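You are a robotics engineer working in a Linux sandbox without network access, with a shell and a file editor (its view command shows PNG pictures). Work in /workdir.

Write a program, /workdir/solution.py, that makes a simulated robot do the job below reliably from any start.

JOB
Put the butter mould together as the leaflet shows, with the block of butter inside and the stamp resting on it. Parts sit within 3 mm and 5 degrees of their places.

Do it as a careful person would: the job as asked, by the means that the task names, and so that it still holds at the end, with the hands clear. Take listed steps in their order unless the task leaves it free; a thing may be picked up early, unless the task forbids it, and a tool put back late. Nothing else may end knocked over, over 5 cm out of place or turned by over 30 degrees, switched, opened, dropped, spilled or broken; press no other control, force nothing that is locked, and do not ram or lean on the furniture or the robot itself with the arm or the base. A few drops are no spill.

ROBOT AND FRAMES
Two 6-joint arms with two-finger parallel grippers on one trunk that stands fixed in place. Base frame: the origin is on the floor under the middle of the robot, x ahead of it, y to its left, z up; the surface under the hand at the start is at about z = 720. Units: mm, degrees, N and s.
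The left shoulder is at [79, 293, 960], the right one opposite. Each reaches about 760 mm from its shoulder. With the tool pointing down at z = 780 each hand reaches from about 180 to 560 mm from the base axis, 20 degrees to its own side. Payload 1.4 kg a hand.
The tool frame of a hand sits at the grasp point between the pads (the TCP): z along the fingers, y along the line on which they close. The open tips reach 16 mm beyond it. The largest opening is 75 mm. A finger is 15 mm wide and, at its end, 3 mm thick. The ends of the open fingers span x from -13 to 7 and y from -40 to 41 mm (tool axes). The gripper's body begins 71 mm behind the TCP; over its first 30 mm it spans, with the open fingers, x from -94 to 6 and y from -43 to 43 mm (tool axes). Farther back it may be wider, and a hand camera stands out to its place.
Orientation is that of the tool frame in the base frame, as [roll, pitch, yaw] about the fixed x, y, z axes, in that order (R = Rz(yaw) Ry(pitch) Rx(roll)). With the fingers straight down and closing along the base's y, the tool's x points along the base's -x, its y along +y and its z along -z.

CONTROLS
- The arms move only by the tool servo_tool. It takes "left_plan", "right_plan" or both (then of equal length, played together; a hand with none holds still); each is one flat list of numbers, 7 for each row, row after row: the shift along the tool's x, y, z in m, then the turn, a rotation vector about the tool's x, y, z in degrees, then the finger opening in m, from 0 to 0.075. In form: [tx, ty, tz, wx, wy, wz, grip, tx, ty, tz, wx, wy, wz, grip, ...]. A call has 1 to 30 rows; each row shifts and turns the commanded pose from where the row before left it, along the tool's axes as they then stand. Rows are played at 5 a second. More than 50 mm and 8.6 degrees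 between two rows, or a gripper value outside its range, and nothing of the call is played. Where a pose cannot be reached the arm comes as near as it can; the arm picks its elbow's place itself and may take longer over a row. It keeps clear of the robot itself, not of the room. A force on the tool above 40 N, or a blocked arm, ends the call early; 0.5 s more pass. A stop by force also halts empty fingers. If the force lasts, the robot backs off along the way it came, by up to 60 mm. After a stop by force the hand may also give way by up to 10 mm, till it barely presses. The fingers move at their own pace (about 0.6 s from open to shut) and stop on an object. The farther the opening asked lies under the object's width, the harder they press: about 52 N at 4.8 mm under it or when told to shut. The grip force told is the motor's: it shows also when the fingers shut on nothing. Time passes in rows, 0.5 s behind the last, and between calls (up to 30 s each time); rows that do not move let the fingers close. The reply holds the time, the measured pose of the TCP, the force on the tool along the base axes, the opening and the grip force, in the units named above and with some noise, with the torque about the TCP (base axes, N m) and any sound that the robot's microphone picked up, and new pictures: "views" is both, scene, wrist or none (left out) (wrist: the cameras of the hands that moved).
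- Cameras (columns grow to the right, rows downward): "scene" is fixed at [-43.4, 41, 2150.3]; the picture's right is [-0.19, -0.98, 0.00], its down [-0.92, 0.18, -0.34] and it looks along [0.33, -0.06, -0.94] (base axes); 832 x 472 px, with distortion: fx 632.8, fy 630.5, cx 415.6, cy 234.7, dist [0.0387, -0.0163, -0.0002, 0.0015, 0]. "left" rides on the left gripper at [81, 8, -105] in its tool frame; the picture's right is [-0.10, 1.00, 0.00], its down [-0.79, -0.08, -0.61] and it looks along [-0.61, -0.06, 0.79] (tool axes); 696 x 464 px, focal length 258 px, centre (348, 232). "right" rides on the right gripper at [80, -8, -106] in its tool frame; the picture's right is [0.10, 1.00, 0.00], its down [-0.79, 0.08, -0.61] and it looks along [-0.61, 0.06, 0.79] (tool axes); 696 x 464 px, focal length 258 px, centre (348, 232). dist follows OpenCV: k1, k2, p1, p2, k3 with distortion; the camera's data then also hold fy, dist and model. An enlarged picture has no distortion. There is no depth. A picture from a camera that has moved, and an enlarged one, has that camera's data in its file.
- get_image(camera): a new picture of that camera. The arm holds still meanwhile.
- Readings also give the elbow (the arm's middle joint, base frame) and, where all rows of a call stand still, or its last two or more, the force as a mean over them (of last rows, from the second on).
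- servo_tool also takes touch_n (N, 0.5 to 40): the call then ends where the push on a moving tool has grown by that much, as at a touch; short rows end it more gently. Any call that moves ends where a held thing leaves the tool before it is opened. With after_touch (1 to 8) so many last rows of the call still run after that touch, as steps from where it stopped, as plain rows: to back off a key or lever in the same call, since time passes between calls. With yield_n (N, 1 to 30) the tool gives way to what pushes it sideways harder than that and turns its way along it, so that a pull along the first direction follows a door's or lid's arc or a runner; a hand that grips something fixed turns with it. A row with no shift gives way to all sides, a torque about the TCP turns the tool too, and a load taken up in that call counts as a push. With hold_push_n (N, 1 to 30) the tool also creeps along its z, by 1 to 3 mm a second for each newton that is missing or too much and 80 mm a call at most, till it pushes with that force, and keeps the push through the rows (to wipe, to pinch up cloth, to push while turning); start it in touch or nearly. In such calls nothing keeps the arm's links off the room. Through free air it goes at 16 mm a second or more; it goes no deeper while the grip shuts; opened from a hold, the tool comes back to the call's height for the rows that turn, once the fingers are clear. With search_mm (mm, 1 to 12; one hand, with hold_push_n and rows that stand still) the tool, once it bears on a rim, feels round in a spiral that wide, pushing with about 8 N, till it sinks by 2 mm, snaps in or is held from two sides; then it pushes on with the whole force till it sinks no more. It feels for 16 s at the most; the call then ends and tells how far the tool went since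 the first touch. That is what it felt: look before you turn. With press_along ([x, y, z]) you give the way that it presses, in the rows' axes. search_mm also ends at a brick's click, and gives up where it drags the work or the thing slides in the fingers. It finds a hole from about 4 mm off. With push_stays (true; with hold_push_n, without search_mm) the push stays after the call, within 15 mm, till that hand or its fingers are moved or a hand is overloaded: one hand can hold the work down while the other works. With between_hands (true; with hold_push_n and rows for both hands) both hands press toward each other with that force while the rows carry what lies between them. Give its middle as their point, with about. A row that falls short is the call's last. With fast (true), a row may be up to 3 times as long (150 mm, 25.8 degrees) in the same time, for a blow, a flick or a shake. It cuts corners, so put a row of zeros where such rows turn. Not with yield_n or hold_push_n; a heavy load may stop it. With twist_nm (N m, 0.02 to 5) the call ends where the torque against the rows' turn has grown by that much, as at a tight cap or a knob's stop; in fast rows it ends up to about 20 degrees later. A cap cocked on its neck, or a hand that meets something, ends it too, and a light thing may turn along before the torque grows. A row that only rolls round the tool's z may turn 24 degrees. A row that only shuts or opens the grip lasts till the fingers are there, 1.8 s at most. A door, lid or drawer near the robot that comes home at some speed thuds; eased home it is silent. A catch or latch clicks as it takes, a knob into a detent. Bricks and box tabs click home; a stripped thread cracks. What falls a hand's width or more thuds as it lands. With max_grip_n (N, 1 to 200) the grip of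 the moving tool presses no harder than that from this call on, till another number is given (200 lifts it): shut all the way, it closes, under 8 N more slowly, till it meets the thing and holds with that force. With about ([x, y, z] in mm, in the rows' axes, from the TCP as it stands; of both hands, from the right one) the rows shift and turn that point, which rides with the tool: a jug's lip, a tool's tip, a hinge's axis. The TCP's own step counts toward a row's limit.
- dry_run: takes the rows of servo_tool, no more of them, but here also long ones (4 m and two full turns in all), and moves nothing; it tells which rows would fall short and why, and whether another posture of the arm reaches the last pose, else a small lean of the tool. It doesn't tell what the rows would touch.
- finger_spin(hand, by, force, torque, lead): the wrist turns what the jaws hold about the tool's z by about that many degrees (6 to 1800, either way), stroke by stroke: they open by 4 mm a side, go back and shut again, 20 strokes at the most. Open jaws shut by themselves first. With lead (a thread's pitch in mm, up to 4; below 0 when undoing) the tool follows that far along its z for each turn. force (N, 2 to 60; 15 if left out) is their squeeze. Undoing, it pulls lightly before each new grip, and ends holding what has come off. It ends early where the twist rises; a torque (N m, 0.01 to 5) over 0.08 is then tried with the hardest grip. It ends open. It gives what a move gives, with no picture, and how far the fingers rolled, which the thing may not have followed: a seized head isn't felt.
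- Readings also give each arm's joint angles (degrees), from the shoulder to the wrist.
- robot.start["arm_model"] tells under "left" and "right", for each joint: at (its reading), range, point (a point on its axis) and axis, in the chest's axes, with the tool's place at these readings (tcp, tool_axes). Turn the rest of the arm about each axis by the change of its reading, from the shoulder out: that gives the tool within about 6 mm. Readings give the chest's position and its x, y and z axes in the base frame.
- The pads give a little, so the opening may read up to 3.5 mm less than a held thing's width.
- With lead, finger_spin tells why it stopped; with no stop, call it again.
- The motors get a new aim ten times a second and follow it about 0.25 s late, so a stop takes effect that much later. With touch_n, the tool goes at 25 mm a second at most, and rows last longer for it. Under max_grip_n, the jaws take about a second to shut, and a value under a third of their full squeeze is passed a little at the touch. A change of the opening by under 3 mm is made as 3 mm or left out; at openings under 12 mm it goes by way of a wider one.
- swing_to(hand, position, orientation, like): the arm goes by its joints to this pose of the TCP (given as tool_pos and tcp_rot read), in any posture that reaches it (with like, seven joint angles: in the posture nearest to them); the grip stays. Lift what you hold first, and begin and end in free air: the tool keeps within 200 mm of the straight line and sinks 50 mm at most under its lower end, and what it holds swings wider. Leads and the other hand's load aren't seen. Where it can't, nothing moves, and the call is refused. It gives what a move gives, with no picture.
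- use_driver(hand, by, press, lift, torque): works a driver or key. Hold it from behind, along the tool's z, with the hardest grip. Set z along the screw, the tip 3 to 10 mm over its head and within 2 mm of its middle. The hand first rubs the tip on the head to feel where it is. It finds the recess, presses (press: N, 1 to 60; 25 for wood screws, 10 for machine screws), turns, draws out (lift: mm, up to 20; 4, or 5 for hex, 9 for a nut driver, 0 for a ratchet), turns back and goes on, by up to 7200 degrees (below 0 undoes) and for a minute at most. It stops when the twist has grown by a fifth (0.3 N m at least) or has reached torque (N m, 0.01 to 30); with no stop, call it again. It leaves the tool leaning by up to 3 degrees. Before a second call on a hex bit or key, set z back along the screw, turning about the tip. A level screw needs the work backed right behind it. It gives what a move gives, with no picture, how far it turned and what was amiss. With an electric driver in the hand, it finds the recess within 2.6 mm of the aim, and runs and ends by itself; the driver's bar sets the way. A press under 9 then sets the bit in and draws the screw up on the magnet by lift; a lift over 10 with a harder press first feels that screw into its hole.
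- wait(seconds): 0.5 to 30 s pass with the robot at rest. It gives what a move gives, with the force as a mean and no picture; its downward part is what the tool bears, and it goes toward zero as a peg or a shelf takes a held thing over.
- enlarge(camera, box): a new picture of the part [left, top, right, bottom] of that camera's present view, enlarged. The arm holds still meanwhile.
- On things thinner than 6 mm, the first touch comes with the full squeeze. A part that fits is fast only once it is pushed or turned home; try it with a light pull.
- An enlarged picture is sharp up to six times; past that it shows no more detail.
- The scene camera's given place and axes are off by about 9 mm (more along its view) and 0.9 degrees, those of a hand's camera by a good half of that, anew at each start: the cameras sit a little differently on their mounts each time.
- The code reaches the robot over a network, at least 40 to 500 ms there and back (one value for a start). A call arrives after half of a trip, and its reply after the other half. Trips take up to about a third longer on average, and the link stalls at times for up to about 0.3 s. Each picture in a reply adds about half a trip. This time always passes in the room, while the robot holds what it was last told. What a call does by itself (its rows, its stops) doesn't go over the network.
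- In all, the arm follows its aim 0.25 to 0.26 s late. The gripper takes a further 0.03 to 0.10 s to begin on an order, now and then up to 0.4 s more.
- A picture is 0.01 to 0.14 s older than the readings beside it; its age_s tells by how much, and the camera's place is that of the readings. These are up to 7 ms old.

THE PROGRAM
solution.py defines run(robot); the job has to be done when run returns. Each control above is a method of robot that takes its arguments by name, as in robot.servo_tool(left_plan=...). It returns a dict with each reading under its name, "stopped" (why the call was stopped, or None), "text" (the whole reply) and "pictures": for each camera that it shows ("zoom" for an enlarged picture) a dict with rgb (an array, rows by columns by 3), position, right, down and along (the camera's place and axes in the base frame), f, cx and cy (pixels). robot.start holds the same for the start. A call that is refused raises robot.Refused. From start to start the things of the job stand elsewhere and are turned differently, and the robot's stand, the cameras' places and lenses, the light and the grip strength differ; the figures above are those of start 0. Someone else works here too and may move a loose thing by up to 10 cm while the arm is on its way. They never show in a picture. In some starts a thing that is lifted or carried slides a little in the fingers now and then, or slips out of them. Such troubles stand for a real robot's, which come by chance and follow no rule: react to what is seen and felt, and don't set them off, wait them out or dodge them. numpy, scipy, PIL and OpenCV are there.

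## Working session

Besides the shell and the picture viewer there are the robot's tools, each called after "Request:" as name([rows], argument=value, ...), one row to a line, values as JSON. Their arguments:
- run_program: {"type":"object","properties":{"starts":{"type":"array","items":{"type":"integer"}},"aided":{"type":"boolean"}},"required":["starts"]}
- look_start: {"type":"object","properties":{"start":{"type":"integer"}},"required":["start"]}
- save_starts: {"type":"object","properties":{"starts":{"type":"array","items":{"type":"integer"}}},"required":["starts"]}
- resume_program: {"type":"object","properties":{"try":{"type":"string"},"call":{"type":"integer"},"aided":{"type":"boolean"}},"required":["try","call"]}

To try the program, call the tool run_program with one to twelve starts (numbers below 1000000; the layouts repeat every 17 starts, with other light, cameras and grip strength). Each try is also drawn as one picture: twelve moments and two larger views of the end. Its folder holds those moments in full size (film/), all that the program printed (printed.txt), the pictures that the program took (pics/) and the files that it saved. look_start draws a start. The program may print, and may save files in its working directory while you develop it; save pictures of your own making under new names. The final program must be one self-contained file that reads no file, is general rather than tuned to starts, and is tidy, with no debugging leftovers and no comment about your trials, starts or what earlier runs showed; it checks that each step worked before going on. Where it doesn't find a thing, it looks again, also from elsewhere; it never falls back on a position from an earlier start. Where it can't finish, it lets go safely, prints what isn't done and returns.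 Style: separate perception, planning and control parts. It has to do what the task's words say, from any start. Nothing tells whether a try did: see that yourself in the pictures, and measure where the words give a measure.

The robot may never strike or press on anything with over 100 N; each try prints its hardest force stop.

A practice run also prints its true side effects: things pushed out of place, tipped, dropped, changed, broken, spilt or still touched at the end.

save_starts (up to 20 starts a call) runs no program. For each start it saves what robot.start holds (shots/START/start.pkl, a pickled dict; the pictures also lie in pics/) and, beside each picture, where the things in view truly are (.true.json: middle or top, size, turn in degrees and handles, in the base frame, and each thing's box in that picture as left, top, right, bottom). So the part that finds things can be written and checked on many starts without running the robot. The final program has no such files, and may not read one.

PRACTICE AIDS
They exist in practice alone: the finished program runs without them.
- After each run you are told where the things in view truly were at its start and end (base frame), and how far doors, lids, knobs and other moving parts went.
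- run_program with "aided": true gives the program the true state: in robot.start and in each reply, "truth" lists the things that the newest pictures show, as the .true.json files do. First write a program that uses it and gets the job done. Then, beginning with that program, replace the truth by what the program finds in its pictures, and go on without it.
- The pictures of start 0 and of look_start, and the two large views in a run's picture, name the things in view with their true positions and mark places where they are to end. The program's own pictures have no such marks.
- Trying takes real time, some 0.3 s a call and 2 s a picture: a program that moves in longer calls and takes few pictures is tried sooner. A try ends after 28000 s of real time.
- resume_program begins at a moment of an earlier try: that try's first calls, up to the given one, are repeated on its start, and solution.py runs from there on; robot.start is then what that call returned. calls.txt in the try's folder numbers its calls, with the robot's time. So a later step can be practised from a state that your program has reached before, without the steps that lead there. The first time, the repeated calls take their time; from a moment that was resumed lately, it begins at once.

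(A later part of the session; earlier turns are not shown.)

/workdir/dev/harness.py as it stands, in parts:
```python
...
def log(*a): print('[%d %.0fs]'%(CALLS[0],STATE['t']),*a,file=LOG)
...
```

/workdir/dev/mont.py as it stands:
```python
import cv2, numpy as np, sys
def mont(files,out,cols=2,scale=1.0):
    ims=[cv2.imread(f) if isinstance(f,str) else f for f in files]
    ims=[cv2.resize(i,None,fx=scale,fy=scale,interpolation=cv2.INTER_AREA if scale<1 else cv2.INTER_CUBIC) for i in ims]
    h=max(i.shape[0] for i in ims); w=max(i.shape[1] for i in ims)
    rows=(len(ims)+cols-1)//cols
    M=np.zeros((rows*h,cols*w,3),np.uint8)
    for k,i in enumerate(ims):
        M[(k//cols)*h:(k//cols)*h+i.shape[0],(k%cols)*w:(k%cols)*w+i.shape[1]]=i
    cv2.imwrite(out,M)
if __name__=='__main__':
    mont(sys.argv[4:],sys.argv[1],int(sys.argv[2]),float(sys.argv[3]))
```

Request:
run_program(starts=[5,6,2,9,0,3], aided=true)

```text
start 5: the program ran to its end; ended at 576 s after 321 calls; force stops 0; side effects: none; picture: runs/015_start5/film.png
truly, at the start (base frame, mm): butter mould base middle [434.0, 125.0, 731.0], turned -170.0 degrees; grooved side board middle [540.0, 369.0, 763.0], turned -62.0 degrees; dark end board middle [358.0, 270.0, 758.0], turned -90.0 degrees; grooved side board middle [470.0, 331.0, 763.0], turned -62.0 degrees; dark end board middle [358.0, 330.0, 758.0], turned -90.0 degrees; mould hoop middle [562.0, -239.0, 728.0], turned 94.0 degrees; block of cold butter middle [492.0, -31.0, 743.0], turned -79.0 degrees; butter stamp middle [400.0, -344.0, 749.0], turned 103.0 degrees; short board rack middle [358.0, 300.0, 732.0], turned 0.0 degrees; butter slab middle [381.0, -191.0, 725.0], turned -85.0 degrees; long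 board rack middle [505.0, 350.0, 732.0], turned -62.0 degrees
truly, at the end (base frame, mm): butter mould base middle [434.0, 125.0, 731.0], turned -170.0 degrees; grooved side board middle [441.0, 92.0, 767.0], turned -170.0 degrees; dark end board middle [384.0, 116.0, 772.0], turned -170.0 degrees; grooved side board middle [429.0, 157.0, 767.0], turned 10.0 degrees; dark end board middle [486.0, 134.0, 772.0], turned -170.0 degrees; mould hoop middle [436.0, 125.0, 794.0], turned -170.0 degrees; block of cold butter middle [435.0, 124.0, 765.0], turned 9.0 degrees; butter stamp middle [437.0, 126.0, 817.0], turned -170.0 degrees; short board rack middle [358.0, 300.0, 732.0], turned 0.0 degrees; long board rack middle [505.0, 350.0, 732.0], turned -62.0 degrees; butter slab middle [381.0, -191.0, 725.0], turned -85.0 degrees
The mould is put together.

start 6: the program ran to its end; ended at 930 s after 483 calls; force stops 0; side effects: none; picture: runs/015_start6/film.png
truly, at the start (base frame, mm): butter mould base middle [443.0, 58.0, 731.0], turned 149.0 degrees; grooved side board middle [688.0, 313.0, 763.0], turned -77.0 degrees; dark end board middle [322.0, 254.0, 758.0], turned -93.0 degrees; grooved side board middle [610.0, 295.0, 763.0], turned -77.0 degrees; dark end board middle [325.0, 314.0, 758.0], turned -93.0 degrees; mould hoop middle [344.0, -379.0, 728.0], turned -69.0 degrees; block of cold butter middle [590.0, -128.0, 743.0], turned 140.0 degrees; butter stamp middle [550.0, -258.0, 749.0], turned 62.0 degrees; short board rack middle [323.0, 284.0, 732.0], turned -3.0 degrees; butter slab middle [349.0, -198.0, 725.0], turned -93.0 degrees; long board rack middle [649.0, 304.0, 732.0], turned -77.0 degrees
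truly, at the end (base frame, mm): butter mould base middle [443.0, 58.0, 731.0], turned 149.0 degrees; grooved side board middle [461.0, 86.0, 767.0], turned -31.0 degrees; dark end board middle [398.0, 84.0, 772.0], turned -31.0 degrees; grooved side board middle [426.0, 29.0, 767.0], turned 149.0 degrees; dark end board middle [488.0, 31.0, 772.0], turned -31.0 degrees; mould hoop middle [443.0, 58.0, 794.0], turned -31.0 degrees; block of cold butter middle [443.0, 58.0, 765.0], turned 149.0 degrees; butter stamp middle [443.0, 60.0, 817.0], turned 149.0 degrees; short board rack middle [324.0, 285.0, 732.0], turned -3.0 degrees; butter slab middle [349.0, -198.0, 725.0], turned -93.0 degrees; long board rack middle [638.0, 313.0, 732.0], turned -77.0 degrees
The mould is put together.

start 2: the program ran to its end; ended at 910 s after 468 calls; force stops 0; side effects: bm end1 is still touched; picture: runs/015_start2/film.png
truly, at the start (base frame, mm): butter mould base middle [629.0, -29.0, 731.0], turned -108.0 degrees; grooved side board middle [780.0, 175.0, 763.0], turned -167.0 degrees; dark end board middle [510.0, 117.0, 758.0], turned -97.0 degrees; grooved side board middle [762.0, 253.0, 763.0], turned -167.0 degrees; dark end board middle [517.0, 177.0, 758.0], turned -97.0 degrees; mould hoop middle [400.0, -368.0, 728.0], turned 131.0 degrees; block of cold butter middle [364.0, -94.0, 751.0], turned -41.0 degrees; butter stamp middle [207.0, -198.0, 749.0], turned -137.0 degrees; butter slab middle [328.0, -35.0, 725.0], turned -122.0 degrees; short board rack middle [513.0, 147.0, 732.0], turned -7.0 degrees
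truly, at the end (base frame, mm): butter mould base middle [631.0, -31.0, 731.0], turned -107.0 degrees; grooved side board middle [663.0, -40.0, 767.0], turned -107.0 degrees; dark end board middle [510.0, 117.0, 758.0], turned -97.0 degrees; grooved side board middle [599.0, -21.0, 767.0], turned 73.0 degrees; dark end board middle [613.0, -79.0, 858.0], turned -107.0 degrees; mould hoop middle [400.0, -368.0, 728.0], turned 131.0 degrees; block of cold butter middle [364.0, -94.0, 751.0], turned -41.0 degrees; butter stamp middle [207.0, -198.0, 749.0], turned -137.0 degrees; butter mould leaflet middle [785.0, -284.0, 853.0], turned -126.0 degrees; short board rack middle [513.0, 146.0, 732.0], turned -7.0 degrees; butter slab middle [328.0, -35.0, 725.0], turned -122.0 degrees; long board rack middle [769.0, 218.0, 732.0], turned -168.0 degrees; whey pail middle [494.0, -639.0, 790.0], turned -131.0 degrees
Trouble: the right arm has no free way
Trouble: the end board does not go in as it is held
Trouble: the end board does not go in as it is held
Trouble: no hand has a way to make the next step
Trouble: no hand has a way to make the next step
Trouble: no hand has a way to make the next step
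Trouble: no hand has a way to make the next step
Trouble: no hand has a way to make the next step
Trouble: no hand has a way to make the next step
CRASH       ~~~~^^^^^^^^^^^^
  File "solution.py", line 1947, in run
    Job(robot).run()
    ~~~~~~~~~~~~~~^^
  File "solution.py", line 1864, in run
    self._withdraw()
    ~~~~~~~~~~~~~~^^
  File "solution.py", line 1934, in _withdraw
    self.skills.deliver(self.planner.onward(held, may_seat=False))
    ~~~~~~~~~~~~~~~~~~~^^^^^^^^^^^^^^^^^^^^^^^^^^^^^^^^^^^^^^^^^^^
  File "solution.py", line 1985, in g
    try: r=f(self,*a,**k)
           ~^^^^^^^^^^^^^
  File "solution.py", line 1752, in deliver
    if thing.kind.fit:
       ^^^^^^^^^^
AttributeError: 'NoneType' object has no attribute 'kind'

start 9: the program ran to its end; ended at 462 s after 195 calls; force stops 0; side effects: none; picture: runs/015_start9/film.png
truly, at the start (base frame, mm): butter mould base middle [534.0, -118.0, 731.0], turned -110.0 degrees; grooved side board middle [551.0, 132.0, 763.0], turned -101.0 degrees; dark end board middle [332.0, 141.0, 758.0], turned -76.0 degrees; grooved side board middle [472.0, 147.0, 763.0], turned -101.0 degrees; dark end board middle [318.0, 199.0, 758.0], turned -76.0 degrees; mould hoop middle [548.0, -475.0, 728.0], turned 31.0 degrees; block of cold butter middle [298.0, -286.0, 749.0], turned -85.0 degrees; butter stamp middle [364.0, -500.0, 749.0], turned 52.0 degrees; butter slab middle [368.0, -358.0, 725.0], turned -94.0 degrees; short board rack middle [325.0, 170.0, 732.0], turned 14.0 degrees; long board rack middle [511.0, 140.0, 732.0], turned -101.0 degrees; butter mould leaflet middle [786.0, -114.0, 853.0], turned -82.0 degrees
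truly, at the end (base frame, mm): butter mould base middle [402.0, -95.0, 731.0], turned -95.0 degrees; grooved side board middle [552.0, 135.0, 763.0], turned -100.0 degrees; dark end board middle [332.0, 141.0, 758.0], turned -76.0 degrees; grooved side board middle [369.0, -92.0, 767.0], turned 85.0 degrees; dark end board middle [318.0, 199.0, 758.0], turned -76.0 degrees; mould hoop middle [548.0, -475.0, 728.0], turned 31.0 degrees; block of cold butter middle [298.0, -286.0, 749.0], turned -85.0 degrees; butter stamp middle [364.0, -500.0, 749.0], turned 52.0 degrees; butter slab middle [368.0, -358.0, 725.0], turned -94.0 degrees; short board rack middle [325.0, 170.0, 732.0], turned 14.0 degrees; long board rack middle [512.0, 139.0, 732.0], turned -100.0 degrees
Trouble: the side board left the fingers
Trouble: the side board lies otherwise than thought
Trouble: the side board lies otherwise than thought
Trouble: the side board lies otherwise than thought
Trouble: the side board lies otherwise than thought
Trouble: the side board lies otherwise than thought
Trouble: the side board lies otherwise than thought
Not in place: side board, end board, end board, hoop, butter, stamp

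start 0: the program ran to its end; ended at 1725 s after 890 calls; force stops 0; side effects: none; picture: runs/015_start0/film.png
truly, at the start (base frame, mm): butter mould base middle [416.0, -8.0, 731.0], turned -6.0 degrees; grooved side board middle [656.0, 289.0, 763.0], turned -67.0 degrees; dark end board middle [369.0, 131.0, 758.0], turned -116.0 degrees; grooved side board middle [582.0, 258.0, 763.0], turned -67.0 degrees; dark end board middle [395.0, 185.0, 758.0], turned -116.0 degrees; mould hoop middle [563.0, -204.0, 728.0], turned -105.0 degrees; block of cold butter middle [334.0, -241.0, 753.0], turned 93.0 degrees; butter stamp middle [504.0, -473.0, 749.0], turned 121.0 degrees; short board rack middle [382.0, 158.0, 732.0], turned -26.0 degrees; butter slab middle [358.0, -213.0, 725.0], turned -100.0 degrees; long board rack middle [619.0, 273.0, 732.0], turned -67.0 degrees
truly, at the end (base frame, mm): butter mould base middle [417.0, -8.0, 731.0], turned -6.0 degrees; grooved side board middle [420.0, 25.0, 767.0], turned -6.0 degrees; dark end board middle [368.0, 129.0, 758.0], turned -116.0 degrees; grooved side board middle [413.0, -42.0, 767.0], turned -6.0 degrees; dark end board middle [443.0, 110.0, 750.0], turned -32.0 degrees; mould hoop middle [563.0, -204.0, 728.0], turned -105.0 degrees; block of cold butter middle [334.0, -241.0, 753.0], turned 93.0 degrees; butter stamp middle [504.0, -473.0, 749.0], turned 121.0 degrees; butter slab middle [358.0, -213.0, 725.0], turned -100.0 degrees; short board rack middle [381.0, 156.0, 732.0], turned -26.0 degrees; long board rack middle [566.0, 256.0, 732.0], turned -74.0 degrees
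Trouble: the side board lies otherwise than thought
Trouble: the side board lies otherwise than thought
Trouble: the side board lies otherwise than thought
Trouble: the end board does not go in as it is held
Trouble: the end board does not go in as it is held
Trouble: the end board does not go in as it is held
Trouble: the end board does not go in as it is held
Trouble: the end board does not go in as it is held
Trouble: the end board does not go in as it is held
Not in place: end board, end board, hoop, butter, stamp

start 3: the program ran to its end; ended at 1366 s after 663 calls; force stops 0; side effects: none; picture: runs/015_start3/film.png
truly, at the start (base frame, mm): butter mould base middle [487.0, 50.0, 731.0], turned 173.0 degrees; grooved side board middle [614.0, 312.0, 763.0], turned -104.0 degrees; dark end board middle [384.0, 261.0, 758.0], turned -100.0 degrees; grooved side board middle [537.0, 331.0, 763.0], turned -104.0 degrees; dark end board middle [395.0, 320.0, 758.0], turned -100.0 degrees; mould hoop middle [621.0, -243.0, 728.0], turned 79.0 degrees; block of cold butter middle [367.0, -486.0, 743.0], turned -145.0 degrees; butter stamp middle [561.0, -468.0, 749.0], turned 97.0 degrees; short board rack middle [390.0, 291.0, 732.0], turned -10.0 degrees; long board rack middle [575.0, 321.0, 732.0], turned -104.0 degrees; butter slab middle [376.0, -220.0, 725.0], turned -88.0 degrees
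truly, at the end (base frame, mm): butter mould base middle [487.0, 50.0, 731.0], turned 173.0 degrees; grooved side board middle [491.0, 84.0, 767.0], turned -7.0 degrees; dark end board middle [435.0, 57.0, 772.0], turned 174.0 degrees; grooved side board middle [484.0, 16.0, 767.0], turned 173.0 degrees; dark end board middle [539.0, 44.0, 772.0], turned 174.0 degrees; mould hoop middle [488.0, 50.0, 794.0], turned 173.0 degrees; block of cold butter middle [484.0, 49.0, 790.0], turned 174.0 degrees; butter stamp middle [561.0, -468.0, 749.0], turned 97.0 degrees; short board rack middle [391.0, 295.0, 732.0], turned -10.0 degrees; butter slab middle [376.0, -220.0, 725.0], turned -88.0 degrees; long board rack middle [578.0, 320.0, 732.0], turned -104.0 degrees
Trouble: the hoop is not where it was
Trouble: the hoop left the fingers
Trouble: the hoop left the fingers
Trouble: the butter left the fingers
Trouble: the butter is not in its seat
Trouble: the butter is nowhere to be seen
Trouble: the butter is nowhere to be seen
Trouble: the butter is nowhere to be seen
Trouble: the butter is nowhere to be seen
Trouble: the butter is nowhere to be seen
Trouble: the butter is nowhere to be seen
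Not in place: butter, stamp
```

```bash
cd /workdir; tail -qn1 runs/015_*/log.txt; cat > dev/brief.sh <<'E'
#!/bin/bash
# brief log: plans, mishaps, results
grep -E "===|MISHAP|SEATED|STOP|SOUND|taken|push_home False|survey|END|Error" $1/log.txt | cut -c1-170
E
chmod +x dev/brief.sh; for s in 5 6 0; do echo "--- $s"; dev/brief.sh runs/015_start$s; done; ls runs/015_start5 | grep -v ov_ | tr '\n' ' '; ls runs/015_start5/pics | head -4; du -sh runs/015_start5
```

```text
[890 1725s] END real 4125 s
[468 910s] END real 2099 s
[663 1366s] END real 2743 s
[321 576s] END real 1308 s
[483 930s] END real 2010 s
[195 462s] END real 896 s
--- 5
[15 7s]  survey 13 lost []
[15 7s] === PLAN side board left cost 0.0 [-3.  0. 61.  0.  0.  0.] SEAT [ -0.  -33.5]
[27 42s]  taken, width 11.2 in hand [ 3.9 -0.1 -0.2 -0.1 -0.4  0.1]
[60 100s]  SEATED side board
[60 100s] === PLAN side board left cost 1.0 [-17.  -0.  61.   0.   0. 180.] SEAT [ 0.  33.5]
[72 120s]  taken, width 11.5 in hand [-1.7 -0.3 -2.1 -0.5  0.3  0.3]
[93 157s]  SEATED side board
[93 157s] === PLAN end board left cost 0.0 [  3.  -0.  52.   0.   0. 180.] SEAT [52.  0.]
[105 176s]  taken, width 9.0 in hand [-1.8 -0.2  0.8 -0.5  0.6  0. ]
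[130 214s]  SEATED end board
[130 214s] === PLAN end board left cost 0.1 [  4.   -0.   51.4  15.7  -0.  179.3] SEAT [-52.   0.]
[143 234s]  taken, width 9.0 in hand [-2.9 -0.1  0.5 -0.2 -0.   0.1]
[157 262s]  > push_home False
[194 327s]  SEATED end board
[194 327s] === PLAN hoop right cost 4.3 [ 73.1  12.   22.4  -7.9  -7.9 -89.8] SEAT [0. 0.]
[207 352s]  taken, width 10.8 in hand [ 0.1  7.1 -6.1  1.5  0.2  0.1]
[248 438s]  SEATED hoop
[248 438s] === PLAN butter left cost 4.1 [ -4.9   0.   49.6   0.  -20.    0. ] SEAT [0. 0.]
[265 478s]  taken, width 46.2 in hand [-1.6 -0.3 -3.5 -0.2  1.1 -0. ]
[284 504s]  SEATED butter
[284 504s] === PLAN stamp right cost 1.0 [ -5.4  -1.4  51.7   3.9 -29.8  14.7] SEAT [0. 0.]
[300 531s]  taken, width 28.8 in hand [-0.8 -0.8 -0.1 -1.2  0.7 -0.2]
[319 566s]  SEATED stamp
[319 566s] === PLAN None
[321 576s] END real 1308 s
--- 6
[15 8s]  survey 13 lost []
[15 8s] === PLAN side board left cost 2.0 [  3.   -0.6  61.   -0.   -9.4 179.8] SEAT [ 0.  33.5]
[29 50s]  taken, width 11.3 in hand [ 2.   0.5  1.2  0.6  0.1 -0.1]
[48 88s]  > push_home False
[71 127s]  SEATED side board
[71 127s] === PLAN long rack left cost 4.0 [-1.9 40.5 29.9 -4.5 10.  -0.4] TABLE [542.4 303.1] [106.7   3.5]
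[83 164s]  taken, width 28.3 in hand [ 0.3 -0.1 -1.7  0.   0.  -0. ]
[89 179s] === PLAN side board left cost 0.5 [ -4.   -0.3  60.4   3.  -10.   -0.3] SEAT [ -0.  -33.5]
[102 203s]  taken, width 11.3 in hand [ 1.3 -0.3  2.2 -0.3 -0.2 -0. ]
[129 249s]  SEATED side board
[129 249s] === PLAN end board left cost 0.0 [  3.  -0.  52.   0.   0. 180.] SEAT [52.  0.]
[141 268s]  taken, width 9.0 in hand [-1.5 -0.2  4.2 -0.1  0.3 -0.2]
[157 300s]  > push_home False
[183 342s]  SEATED end board
[183 342s] === PLAN end board left cost 2.8 [  3.  -0.  52.   0.   0. 180.] SEAT [-52.   0.]
[195 363s]  taken, width 9.2 in hand [-2.5  0.3  1.1  0.3  0.1 -0.2]
[221 420s]  > push_home False
[266 501s]  SEATED end board
[266 501s] === PLAN hoop right cost 3.6 [ 73.1   4.   22.4  -7.9  -7.9 -89.8] SEAT [0. 0.]
[279 526s]  taken, width 11.0 in hand [-0.  -1.6  0.   0.   0.2  0. ]
[298 566s]  > push_home False
[330 628s]  > push_home False
[363 687s]  SEATED hoop
[363 687s] === PLAN butter right cost 5.0 [ 0.4  0.  51.7  0.  30.   0. ] SEAT [0. 0.]
[376 714s]  taken, width 46.0 in hand [ 0.7 -0.1 -3.8 -0.   0.7 -0. ]
[415 784s]  SEATED butter
[415 784s] === PLAN stamp right cost 0.4 [   3.4    3.4   52.6  -23.5   -9.7 -133.3] SEAT [0. 0.]
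[428 808s]  taken, width 28.8 in hand [-3.  -3.2  0.7 -0.7  0.5 -0.3]
[460 866s]  SEATED stamp
[460 866s] === PLAN long rack left cost 5.7 [-1.9 40.5 29.9 -4.5 10.  -0.4] TABLE [645.3 307.5] [108.8   1.9]
[475 904s]  taken, width 28.3 in hand [-4.3  0.1  1.3 -0.   0.1 -0. ]
[481 918s] === PLAN None
[483 930s] END real 2010 s
--- 0
[15 9s]  survey 13 lost []
[15 9s] === PLAN side board left cost 4.5 [ -6.5  -0.2  56.6   5.6 -50.   -2.6] SEAT [ 0.  33.5]
[27 50s] MISHAP the side board lies otherwise than thought in take
[28 55s] === PLAN side board left cost 0.4 [ -4.9   0.   59.6   0.  -20.    0. ] SEAT [ 0.  33.5]
[33 63s] MISHAP the side board lies otherwise than thought in take
[34 68s] === PLAN side board left cost 0.4 [  4.9  -0.   59.6  31.3  -0.  177.3] SEAT [ -0.  -33.5]
[46 86s]  taken, width 11.5 in hand [ 0.8 -0.  -0.4 -0.1 -0.1  0.2]
[69 129s]  SEATED side board
[69 129s] === PLAN side board left cost 6.3 [ -6.7  -0.   55.4   2.7 -60.   -1.6] SEAT [ 0.  33.5]
[72 137s] MISHAP the side board lies otherwise than thought in take
[73 141s] === PLAN long rack left cost 4.0 [-26.  -40.   28.9   0.  -10.    0. ] TABLE [561.4 253.6] [59.5  7. ]
[85 178s]  taken, width 27.4 in hand [ 4.6  0.  -0.1  0.  -0.   0. ]
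[90 189s] === PLAN side board left cost 1.8 [-24.9  -0.2  59.6   3.  -20.   -0.5] SEAT [ 0.  33.5]
[104 213s]  taken, width 11.5 in hand [-0.4  0.2 -2.2  0.3  0.2  0. ]
[121 242s]  SEATED side board
[121 242s] === PLAN end board left cost 0.0 [-3.  0. 52.  0.  0.  0.] SEAT [-52.   0.]
[133 261s]  taken, width 9.0 in hand [ 0.1  0.6 -0.5  0.8  0.1  0.2]
[151 299s]  > push_home False
[170 337s]  > push_home False
[190 373s]  > push_home False
[223 444s]  > push_home False
[250 494s]  > push_home False
[251 498s] MISHAP the end board does not go in as it is held in deliver
[252 499s] === ONWARD end board left cost 0.5  SEAT [-52.   0.]
[266 524s]  > push_home False
[280 550s]  > push_home False
[293 573s]  > push_home False
[307 599s]  > push_home False
[321 625s]  > push_home False
[322 628s] MISHAP the end board does not go in as it is held in deliver
[323 629s] === ONWARD end board left cost 0.6 [-2.7  0.2 50.7  0.2  0.8  0.4] TABLE [435.1 118.2] [184.2  18.9]
[330 643s] === PLAN end board left cost 0.0 [  3.  -0.  52.   0.   0. 180.] SEAT [-52.   0.]
[343 667s]  taken, width 9.0 in hand [-0.1  0.5  2.5  0.4 -0.  -0.5]
[358 698s]  > push_home False
[372 723s]  > push_home False
[385 746s]  > push_home False
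[419 820s]  > push_home False
[437 852s]  > push_home False
[438 855s] MISHAP the end board does not go in as it is held in deliver
[439 856s] === ONWARD end board left cost 1.3  SEAT [-52.   0.]
[453 881s]  > push_home False
[489 948s]  > push_home False
[519 1003s]  > push_home False
[562 1083s]  > push_home False
[597 1150s]  > push_home False
[598 1156s] MISHAP the end board does not go in as it is held in deliver
[599 1157s] === ONWARD end board left cost 0.7 [   2.3   -0.2   49.2    1.2   -0.2 -179.7] TABLE [465.5  93.7] [188.7 115.1]
[606 1173s] === PLAN end board left cost 0.0 [  3.  -0.  52.   0.   0. 180.] SEAT [-52.   0.]
[619 1193s]  taken, width 9.0 in hand [ 1.   0.4 -0.6  0.2 -1.  -0.1]
[651 1252s]  > push_home False
[690 1325s]  > push_home False
[720 1380s]  > push_home False
[753 1454s]  > push_home False
[772 1493s]  > push_home False
[773 1496s] MISHAP the end board does not go in as it is held in deliver
[774 1498s] === ONWARD end board left cost 0.8  SEAT [-52.   0.]
[789 1526s]  > push_home False
[818 1581s]  > push_home False
[831 1604s]  > push_home False
[849 1641s]  > push_home False
[880 1701s]  > push_home False
[881 1704s] MISHAP the end board does not go in as it is held in deliver
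[882 1706s] === ONWARD end board left cost 0.6 [   0.7   -0.2   50.9    3.4    0.  -179.6] TABLE [439.8 110.7] [183.4  26.1]
[890 1725s] END real 4125 s
calls.txt film film.png fit_009.pkl fit_085.pkl fit_105.pkl fit_124.pkl fit_125.pkl fit_126.pkl fit_127.pkl fit_128.pkl fit_129.pkl fit_135.pkl log.txt pics printed.txt solution.py state_004.pkl state_060.pkl state_093.pkl state_130.pkl state_194.pkl state_248.pkl state_284.pkl state_319.pkl 000_left.json
000_left.png
000_right.json
000_right.png
64M	runs/015_start5
```

```bash
cd /workdir && awk '/^\[12[1-9] |^\[1[3-9][0-9] |^\[2[0-2][0-9] /' runs/015_start0/log.txt | cut -c1-130
```

```text
[121 242s]    look 51 l B=0.89 S=0.96 S=0.75 B(-0,-1,0) S<-0,-0,0>
[121 242s]   REL [-0.5 -0.1 -0.   0.3 -0.  -0. ] base [415.9  -8.5] -6.2
[121 242s]  SEATED side board
[121 242s] === PLAN end board left cost 0.0 [-3.  0. 52.  0.  0.  0.] SEAT [-52.   0.]
[124 248s]    look 52 l SR=0.88 E=0.68 E=0.71 SR(-0,0,0) E<-0,1,0>
[126 251s]    look 53 l SR=0.88 E=0.85 E=0.86 SR(-0,0,0) E<-0,1,-0>
[129 255s]    look 54 l SR=0.86 E=0.84 E=0.94 SR(-0,0,0) E<-0,1,-0>
[133 261s]    look 55 l E=0.90 E(1,1,1)
[133 261s]  taken, width 9.0 in hand [ 0.1  0.6 -0.5  0.8  0.1  0.2]
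[133 261s]  > deliver
[135 265s]    look 56 r B=0.89 S=0.96 S=0.89 E=0.97 B(-0,-0,0) E<-0,1,0>
[136 265s]    look 57 l B=1.00 S=0.95 S=0.74 E=0.93 B(-0,-0,0) E<-1,-1,1>
[136 265s]   REL [ 5.7 -5.6 94.  -0.4 -0.2 -1.1] base [415.9  -8.4] -6.3
[136 265s]  > _line_up
[139 276s]    look 58 r B=0.85 S=0.97 S=0.88 E=0.94 B(-0,-1,0) E<-0,-1,1>
[140 276s]    look 59 l B=1.00 S=0.99 S=0.78 E=0.90 B(-0,-0,0) E<-0,-1,1>
[140 276s]   REL [ 0.2  2.5 73.8  8.2 -7.8  0.3] base [415.7  -8.3] -6.2
[146 288s]    look 60 r B=0.87 S=0.97 S=0.91 E=0.93 B(-0,-0,0) E<0,-0,1>
[147 288s]    look 61 l B=1.00 S=0.96 S=0.82 E=0.89 B(-0,-0,0) E<-0,-1,1>
[147 288s]   REL [ 1.5  2.6 67.7  8.1 -8.1  0.5] base [415.7  -8.3] -6.2
[147 288s]  > _feel_along
[150 299s]    look 62 r B=0.86 S=0.97 S=0.92 E=0.94 B(-0,-0,0) E<0,2,-1>
[151 299s]    look 63 l B=1.00 S=0.75 S=0.76 E=0.85 B(-0,-0,0) E<-1,-1,1>
[151 299s]   REL [ 1.7  2.8 60.8  0.9 -0.2 -0.3] base [415.6  -8.2] -6.2
[151 299s]  > push_home False
[153 302s]    look 64 r B=0.86 S=0.97 S=0.89 E=0.96 B(-1,-0,0) E<-1,-0,1>
[154 302s]    look 65 l B=1.00 S=0.93 S=0.80 E=0.89 B(-1,-0,0) E<-1,-0,1>
[154 302s]   REL [ 3.2  4.9 82.5  0.9 -0.2 -0.4] base [415.5  -8.2] -6.3
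[154 302s]  > _line_up
[158 312s]    look 66 r B=0.88 S=0.99 S=0.90 E=0.93 B(-1,-0,0) E<0,-0,0>
[159 312s]    look 67 l B=1.00 S=0.99 S=0.68 E=0.88 B(-1,-0,0) E<0,-1,1>
[159 312s]   REL [ 0.6 -0.4 78.1 -7.5 -8.  -0.5] base [415.2  -8.3] -6.2
[165 325s]    look 68 r B=0.86 S=0.98 S=0.89 E=0.92 B(-1,-0,0) E<-0,-1,2>
[166 325s]    look 69 l B=1.00 S=0.99 S=0.64 E=0.91 B(-1,-0,0) E<-0,-1,1>
[166 325s]   REL [ 0.7 -1.9 67.7 -8.  -7.8 -0.3] base [415.2  -8.3] -6.2
[166 325s]  > _feel_along
[169 337s]    look 70 r B=0.86 S=0.98 S=0.91 E=0.96 B(-1,-0,0) E<0,1,-0>
[170 337s]    look 71 l B=1.00 S=0.85 S=0.71 E=0.90 B(-1,-0,0) E<-0,-1,1>
[170 337s]   REL [-1.  -3.6 60.7 -0.2  0.1 -0.5] base [415.3  -8.3] -6.2
[170 337s]  > push_home False
[172 340s]    look 72 r B=0.85 S=0.98 S=0.89 E=0.97 B(-1,-0,0) E<0,0,0>
[173 340s]    look 73 l B=1.00 S=0.98 S=0.75 E=0.84 B(-1,-0,0) E<-0,-1,1>
[173 340s]   REL [ 0.9 -1.1 85.7  0.1 -0.1 -0.2] base [415.3  -8.3] -6.2
[173 340s]  > _line_up
[176 348s]    look 74 r B=0.90 S=0.97 S=0.90 E=0.96 B(-1,-0,0) E<-0,-1,1>
[177 348s]    look 75 l B=1.00 S=0.98 S=0.72 E=0.82 B(-1,-0,0) E<-0,-1,1>
[177 348s]   REL [-3.1  4.6 75.8  7.9  7.9 -0.3] base [415.3  -8.2] -6.2
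[179 350s]    look 76 r B=0.88 S=0.97 S=0.91 E=1.00 B(-1,-0,0) E<-2,-2,2>
[180 350s]    look 77 l B=1.00 S=0.95 S=0.75 E=0.86 B(-1,-0,0) E<-1,-1,1>
[180 350s]   REL [-3.4  4.1 68.9  8.   8.  -0.2] base [415.3  -8.2] -6.2
[185 361s]    look 78 r B=0.90 S=0.97 S=0.91 E=1.00 B(-1,-0,0) E<-1,-1,1>
[186 361s]    look 79 l B=1.00 S=0.95 S=0.80 E=0.88 B(-1,-0,0) E<-1,-1,1>
[186 361s]   REL [-1.5  2.6 68.3  8.   7.9 -0.4] base [415.3  -8.2] -6.2
[186 361s]  > _feel_along
[189 373s]    look 80 r B=0.90 S=0.98 S=0.91 E=0.98 B(-1,-0,0) E<-0,1,1>
[190 373s]    look 81 l B=1.00 S=0.91 S=0.75 E=0.89 B(-1,-0,0) E<-1,-1,1>
[190 373s]   REL [-1.4  2.7 61.3  1.1  0.4 -0.5] base [415.4  -8.1] -6.2
[190 373s]  > push_home False
[192 376s]    look 82 r B=0.84 S=0.97 S=0.90 E=0.98 B(-1,-0,0) E<-0,0,0>
[193 376s]    look 83 l B=1.00 S=0.97 S=0.78 E=0.80 B(-1,-0,0) E<-0,-0,1>
[193 376s]   REL [ 1.5  0.6 83.5  0.3 -0.1 -0.5] base [415.4  -8.1] -6.2
[193 376s]  > _line_up
[200 397s]    look 84 r B=0.89 S=0.98 S=0.88 E=0.98 B(-1,0,0) E<-1,-1,1>
[201 397s]    look 85 l B=1.00 S=0.96 S=0.80 E=0.83 B(-1,0,0) E<-1,-1,1>
[201 397s]   REL [13.5 16.6 70.2 -4.6  4.6  0.9] base [415.1  -7.6] -6.2
[204 403s]    look 86 r B=0.86 S=0.98 S=0.91 E=0.97 B(-1,0,0) E<-1,-1,1>
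[205 403s]    look 87 l B=1.00 S=0.90 S=0.70 E=0.83 B(-1,0,0) E<-1,-1,1>
[205 403s]   REL [ 6.6  5.7 64.9 -6.2  6.4  0.4] base [415.   -7.6] -6.2
[211 416s]    look 88 r B=0.88 S=0.98 S=0.89 E=0.97 B(-1,0,0) E<-0,-0,1>
[212 416s]    look 89 l B=1.00 S=0.88 S=0.64 E=0.81 B(-1,0,0) E<-1,-1,1>
[212 416s]   REL [11.7 11.  63.7 -5.1  5.2  0.6] base [415.   -7.6] -6.2
[218 430s]    look 90 r B=0.84 S=0.97 S=0.89 E=0.93 B(-1,0,0) E<-1,-2,2>
[219 430s]    look 91 l B=1.00 S=0.97 S=0.69 E=0.90 B(-1,0,0) E<0,-0,2>
[219 430s]   REL [ 1.3  4.9 65.  -6.6  6.8  0.9] base [415.   -7.6] -6.2
[219 430s]  > _feel_along
[222 444s]    look 92 r B=0.90 S=0.97 S=0.91 E=0.92 B(-1,0,0) E<-0,-1,1>
[223 444s]    look 93 l B=1.00 S=0.96 S=0.76 E=0.80 B(-1,0,0) E<-0,-1,1>
[223 444s]   REL [ 3.1 11.5 59.9  3.  -2.3  0.3] base [414.9  -7.7] -6.3
[223 444s]  > push_home False
[225 447s]    look 94 r B=0.86 S=0.98 S=0.89 E=0.93 B(-1,0,0) E<-0,1,0>
[226 447s]    look 95 l B=1.00 S=0.97 S=0.82 E=0.84 B(-1,0,0) E<-1,-0,1>
[226 447s]   REL [ 6.4  8.9 85.   2.4 -3.1  0.5] base [414.9  -7.6] -6.2
[226 447s]  > _line_up
[228 452s]    look 96 r B=0.87 S=0.98 S=0.89 E=0.93 B(-1,0,0) E<0,-0,1>
[229 452s]    look 97 l B=1.00 S=0.98 S=0.67 E=0.84 B(-1,0,0) E<-0,-1,1>
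[229 452s]   REL [ 1.9 -0.4 76.7 -7.4 -8.6  0.1] base [414.9  -7.6] -6.2
```

```bash
cd /workdir/runs/015_start0 && python3 ../../dev/mont.py /tmp/m.png 2 1.1 ov_060.jpg ov_061.jpg ov_062.jpg ov_063.jpg && echo ok
```

```text
ok
```

View /tmp/m.png

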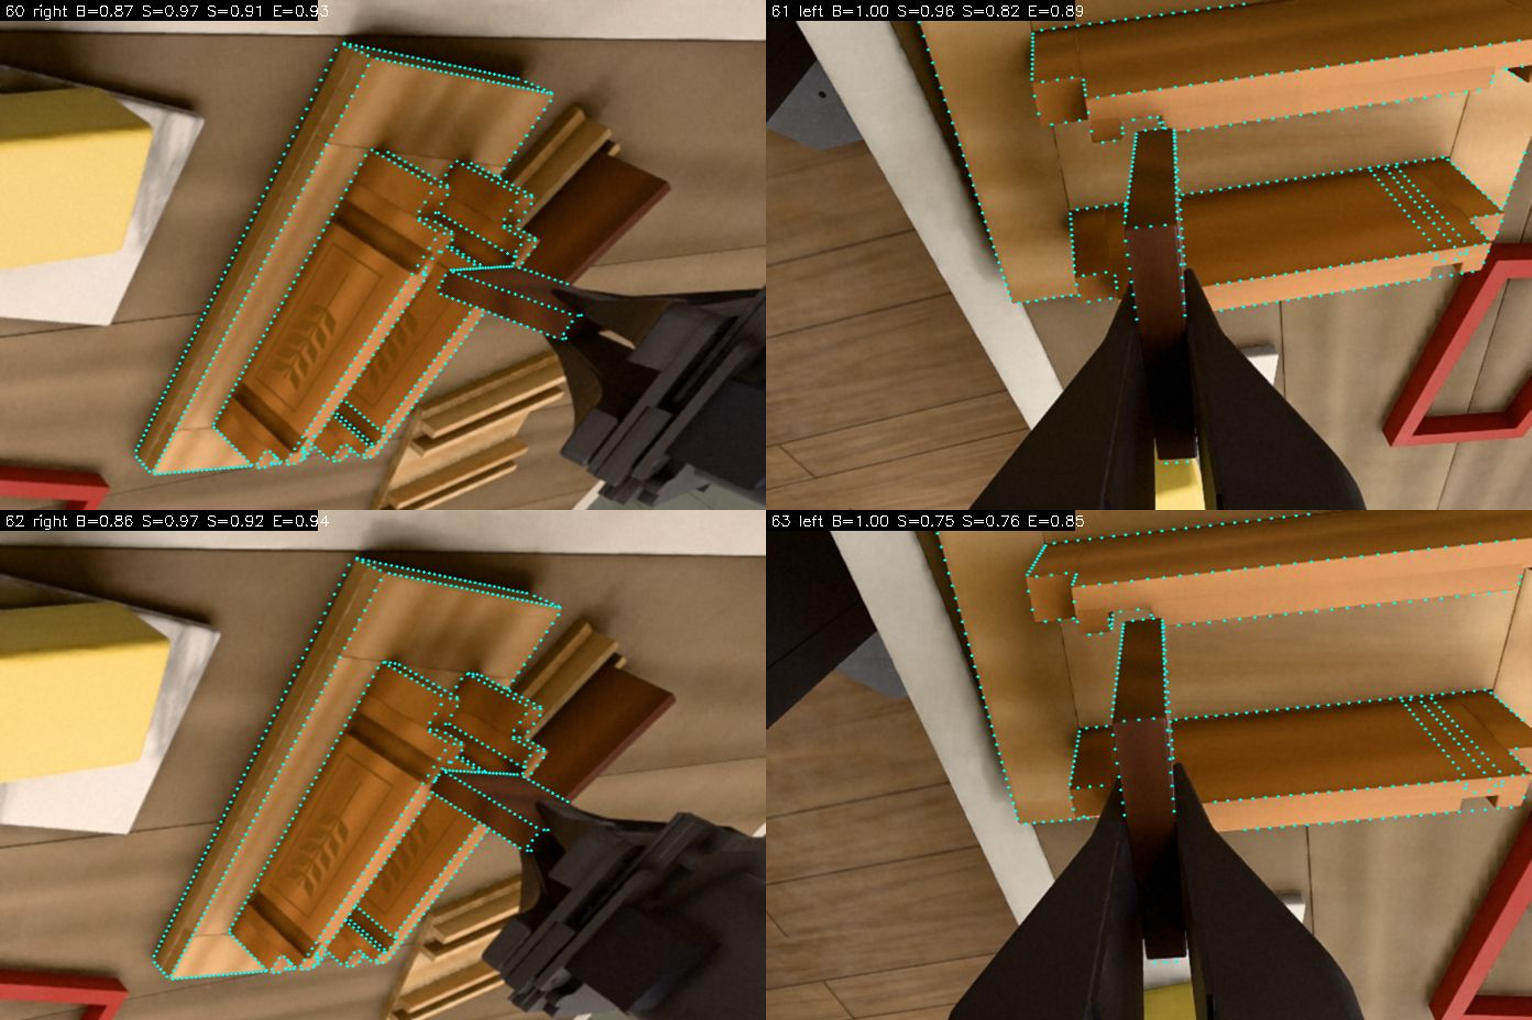

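```bash
cd /workdir && for s in 2 9 3; do echo "--- $s"; dev/brief.sh runs/015_start$s | grep -v "survey.*lost \['butter" | head -70; done; ls runs/015_start5/pics | sed -n 20,40p | tr '\n' ' '; cat runs/015_start5/pics/$(ls runs/015_start5/pics | sed -n 41p) | head -c 600
```

```text
--- 2
[15 8s]  survey 13 lost []
[15 8s] === PLAN side board left cost 6.6 [ 42.5  -0.   56.6  76.1  -0.  163.1] TABLE [441.1  92.5] [362.5 100.9]
[27 71s]  taken, width 11.3 in hand [ 3.  -0.  -1.2 -0.  -0.2 -0.1]
[34 85s] === PLAN side board right cost 2.0 [-26.2   0.   57.7   0.  -40.    0. ] SEAT [ -0.  -33.5]
[48 113s]  taken, width 11.3 in hand [ 0.9  0.8 -0.9  0.6  0.3  0.2]
[48 113s] MISHAP the right arm has no free way in travel
[49 118s] === ONWARD side board right cost 0.9  SEAT [ -0.  -33.5]
[71 156s]  > push_home False
[99 202s]  SEATED side board
[99 202s] === PLAN side board left cost 11.4 [ 74.5  -0.   45.6  76.1  -0.  163.1] TABLE [441.9  48.1] [366.4  27.4]
[116 255s]  taken, width 11.3 in hand [ 0.6  0.3  0.2  0.3 -0.1 -0.1]
[123 270s] === PLAN side board right cost 4.8 [ 42.7  -0.   55.4  90.   -0.  155.9] SEAT [ 0.  33.5]
[137 296s]  taken, width 11.3 in hand [ 4.3 -0.6 -2.2 -0.5 -0.8  0.2]
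[164 343s]  SEATED side board
[164 343s] === PLAN end board left cost 3.8 [ -2.5   0.   54.6   0.  -50.    0. ] SEAT [-52.   0.]
[179 371s]  taken, width 9.0 in hand [-1.2  0.3 -2.   0.3  0.9 -0.2]
[196 404s]  > push_home False
[220 444s]  > push_home False
[246 499s]  > push_home False
[278 563s]  > push_home False
[309 614s]  > push_home False
[310 619s] MISHAP the end board does not go in as it is held in deliver
[311 620s] === ONWARD end board left cost 0.5  SEAT [52.  0.]
[330 658s]  > push_home False
[365 723s]  > push_home False
[400 788s]  > push_home False
[418 822s]  > push_home False
[466 904s]  > push_home False
[467 909s] MISHAP the end board does not go in as it is held in deliver
[468 910s] === ONWARD NO WAY
[468 910s] MISHAP no hand has a way to make the next step in _advance
[468 910s] === ONWARD NO WAY
[468 910s] MISHAP no hand has a way to make the next step in _advance
[468 910s] === ONWARD NO WAY
[468 910s] MISHAP no hand has a way to make the next step in _advance
[468 910s] === ONWARD NO WAY
[468 910s] MISHAP no hand has a way to make the next step in _advance
[468 910s] === ONWARD NO WAY
[468 910s] MISHAP no hand has a way to make the next step in _advance
[468 910s] === ONWARD NO WAY
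[468 910s] MISHAP no hand has a way to make the next step in _advance
[468 910s] === ONWARD NO WAY
AttributeError: 'NoneType' object has no attribute 'kind'
[468 910s] END real 2099 s
--- 9
[11 9s]  survey 9 lost ['long rack', 'short rack', 'butter', 'slab']
[17 32s]  survey 16 lost ['long rack', 'short rack']
[22 51s]  survey 21 lost ['long rack', 'short rack']
[28 70s]  survey 27 lost ['short rack']
[33 89s]  survey 32 lost ['short rack']
[39 106s]  survey 38 lost []
[39 106s] === PLAN base right cost 12.0 [ 33.  -0.  31.   0.   0. 180.] TABLE [399.5 -96.4] [146.4  17.6]
[50 158s]  taken, width 53.6 in hand [-3.7  0.  -0.8  0.   0.4  0. ]
[56 172s] === PLAN side board left cost 0.1 [  4.   -0.   60.4  15.7  -0.  179.3] SEAT [ -0.  -33.5]
[72 201s]  taken, width 11.5 in hand [ 0.1  0.1 21.1  0.3 -1.5  0. ]
[102 259s]  > push_home False
[120 290s]  > push_home False
[140 322s]  SEATED side board
[140 322s] === PLAN side board left cost 2.9 [-24.9  -0.5  59.6   5.9 -20.   -1. ] SEAT [ 0.  33.5]
[151 341s] STOP servo_tool stopped in row 8 (left hand): the held thing left the tool; the commanded pose is now the measured one []
[151 341s] MISHAP the side board left the fingers in take
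[159 352s]  survey 88 lost []
[159 352s] === PLAN side board right cost 3.4 [ 42.5  -0.   56.6  76.1  -0.  163.1] SEAT [ 0.  33.5]
[164 369s] MISHAP the side board lies otherwise than thought in take
[165 373s] === PLAN side board left cost 6.2 [ 14.4   0.4  58.7  -5.9 -30.    1.6] SEAT [ 0.  33.5]
[169 387s] MISHAP the side board lies otherwise than thought in take
[170 389s] === PLAN side board left cost 4.6 [ -6.2  -0.1  57.7   2.9 -40.   -1. ] SEAT [ 0.  33.5]
[176 402s] MISHAP the side board lies otherwise than thought in take
[177 406s] === PLAN side board left cost 7.5 [-24.9   0.5  59.6  -5.9 -20.    1. ] SEAT [ 0.  33.5]
[181 418s] MISHAP the side board lies otherwise than thought in take
[182 420s] === PLAN side board right cost 5.5 [ 42.5  -0.   56.6  76.1  -0.  163.1] SEAT [ 0.  33.5]
[188 436s] MISHAP the side board lies otherwise than thought in take
[189 440s] === PLAN side board left cost 11.0 [-72.    0.6  49.4  -6.  -10.    0.5] SEAT [ 0.  33.5]
[193 453s] MISHAP the side board lies otherwise than thought in take
[195 462s] END real 896 s
--- 3
[15 7s]  survey 13 lost []
[15 7s] === PLAN side board left cost 0.1 [  4.   -0.   60.4  15.7  -0.  179.3] SEAT [ 0.  33.5]
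[28 44s]  taken, width 11.4 in hand [-0.4  0.1  0.   0.  -0.2 -0.1]
[47 81s]  > push_home False
[70 114s]  SEATED side board
[70 114s] === PLAN side board left cost 5.4 [ 32.   -0.6  60.4   6.  -10.   -0.5] SEAT [ -0.  -33.5]
[86 144s]  taken, width 11.4 in hand [ 1.1  0.6  1.7  0.5  0.5 -0.2]
[122 215s]  SEATED side board
[122 215s] === PLAN end board left cost 0.1 [  4.   -0.   51.4  15.7  -0.  179.3] SEAT [52.  0.]
[134 234s]  taken, width 9.1 in hand [-0.9 -0.4  0.7 -0.4  0.1  0. ]
[164 292s]  > push_home False
[189 329s]  SEATED end board
[189 329s] === PLAN end board left cost 2.2 [  2.2  -0.   48.7  61.6  -0.  169.1] SEAT [-52.   0.]
[202 351s]  taken, width 9.1 in hand [ 3.8 -0.1 -1.5  0.  -0.6 -0.1]
[232 408s]  SEATED end board
[232 408s] === PLAN hoop right cost 5.0 [-73.1  -5.6  20.7  23.5 -23.5  87.8] SEAT [0. 0.]
[240 423s] MISHAP the hoop is not where it was in take
[246 434s]  survey 113 lost []
[246 434s] === PLAN hoop right cost 5.8 [-73.1  -4.9  21.6  15.7 -15.7  89. ] SEAT [0. 0.]
[259 455s]  taken, width 11.1 in hand [-0.1 -1.  -1.  -0.3 -0.2  0.1]
[260 458s] STOP servo_tool stopped in row 5 (right hand): the held thing left the tool; the commanded pose is now the measured one []
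[260 458s] MISHAP the hoop left the fingers in travel
[268 467s]  survey 124 lost []
[268 467s] === PLAN hoop right cost 6.2 [-73.1 -12.9  21.6  15.7 -15.7  89. ] SEAT [0. 0.]
[281 491s]  taken, width 11.1 in hand [-0.1 -3.6 -2.8 -0.9 -0.   0.3]
[282 494s] STOP servo_tool stopped in row 5 (right hand): the held thing left the tool; the commanded pose is now the measured one []
[282 494s] MISHAP the hoop left the fingers in travel
[290 504s]  survey 134 lost []
[290 504s] === PLAN hoop right cost 5.0 [ 73.1   5.6  20.7 -23.5 -23.5 -87.8] SEAT [0. 0.]
[302 526s]  taken, width 11.1 in hand [-0.1  1.1 -1.5  0.1  0.5 -0. ]
[324 564s]  SEATED hoop
[324 564s] === PLAN butter right cost 7.7 [ -6.7   0.   45.4   0.  -60.    0. ] SEAT [0. 0.]
[337 588s]  taken, width 47.8 in hand [-1.6  0.3 -0.8  0.2  0.1 -0.2]
[339 597s] STOP servo_tool stopped in row 2 (right hand): the held thing left the tool; the commanded pose is now the measured one []
[339 597s] MISHAP the butter left the fingers in travel
[345 604s]  survey 158 lost []
[345 604s] === PLAN butter left cost 7.8 [-14.9   0.6  49.6  -7.9 -20.    1.4] SEAT [0. 0.]
[362 643s]  taken, width 49.4 in hand [-6.9  4.3 -6.5  6.5  2.7 -1.4]
[402 714s] MISHAP the butter is not in its seat in _check_seated
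[447 824s] MISHAP the butter is nowhere to be seen in _advance
[490 930s] MISHAP the butter is nowhere to be seen in _advance
[533 1036s] MISHAP the butter is nowhere to be seen in _advance
[576 1143s] MISHAP the butter is nowhere to be seen in _advance
[619 1250s] MISHAP the butter is nowhere to be seen in _advance
[662 1358s] MISHAP the butter is nowhere to be seen in _advance
[663 1366s] END real 2743 s
012_zoom.png 014_zoom.json 014_zoom.png 015_zoom.json 015_zoom.png 017_zoom.json 017_zoom.png 018_zoom.json 018_zoom.png 022_zoom.json 022_zoom.png 025_zoom.json 025_zoom.png 028_zoom.json 028_zoom.png 033_zoom.json 033_zoom.png 036_zoom.json 036_zoom.png 037_zoom.json 037_zoom.png {"position": [198.5, -437.5, 1071.9], "right": [-0.0907, 0.9329, 0.3485], "down": [0.637, -0.2146, 0.7403], "along": [0.7654, 0.2892, -0.5749], "f": 762.1, "cx": -291.8, "cy": 594.0, "age_s": 0.035}
```

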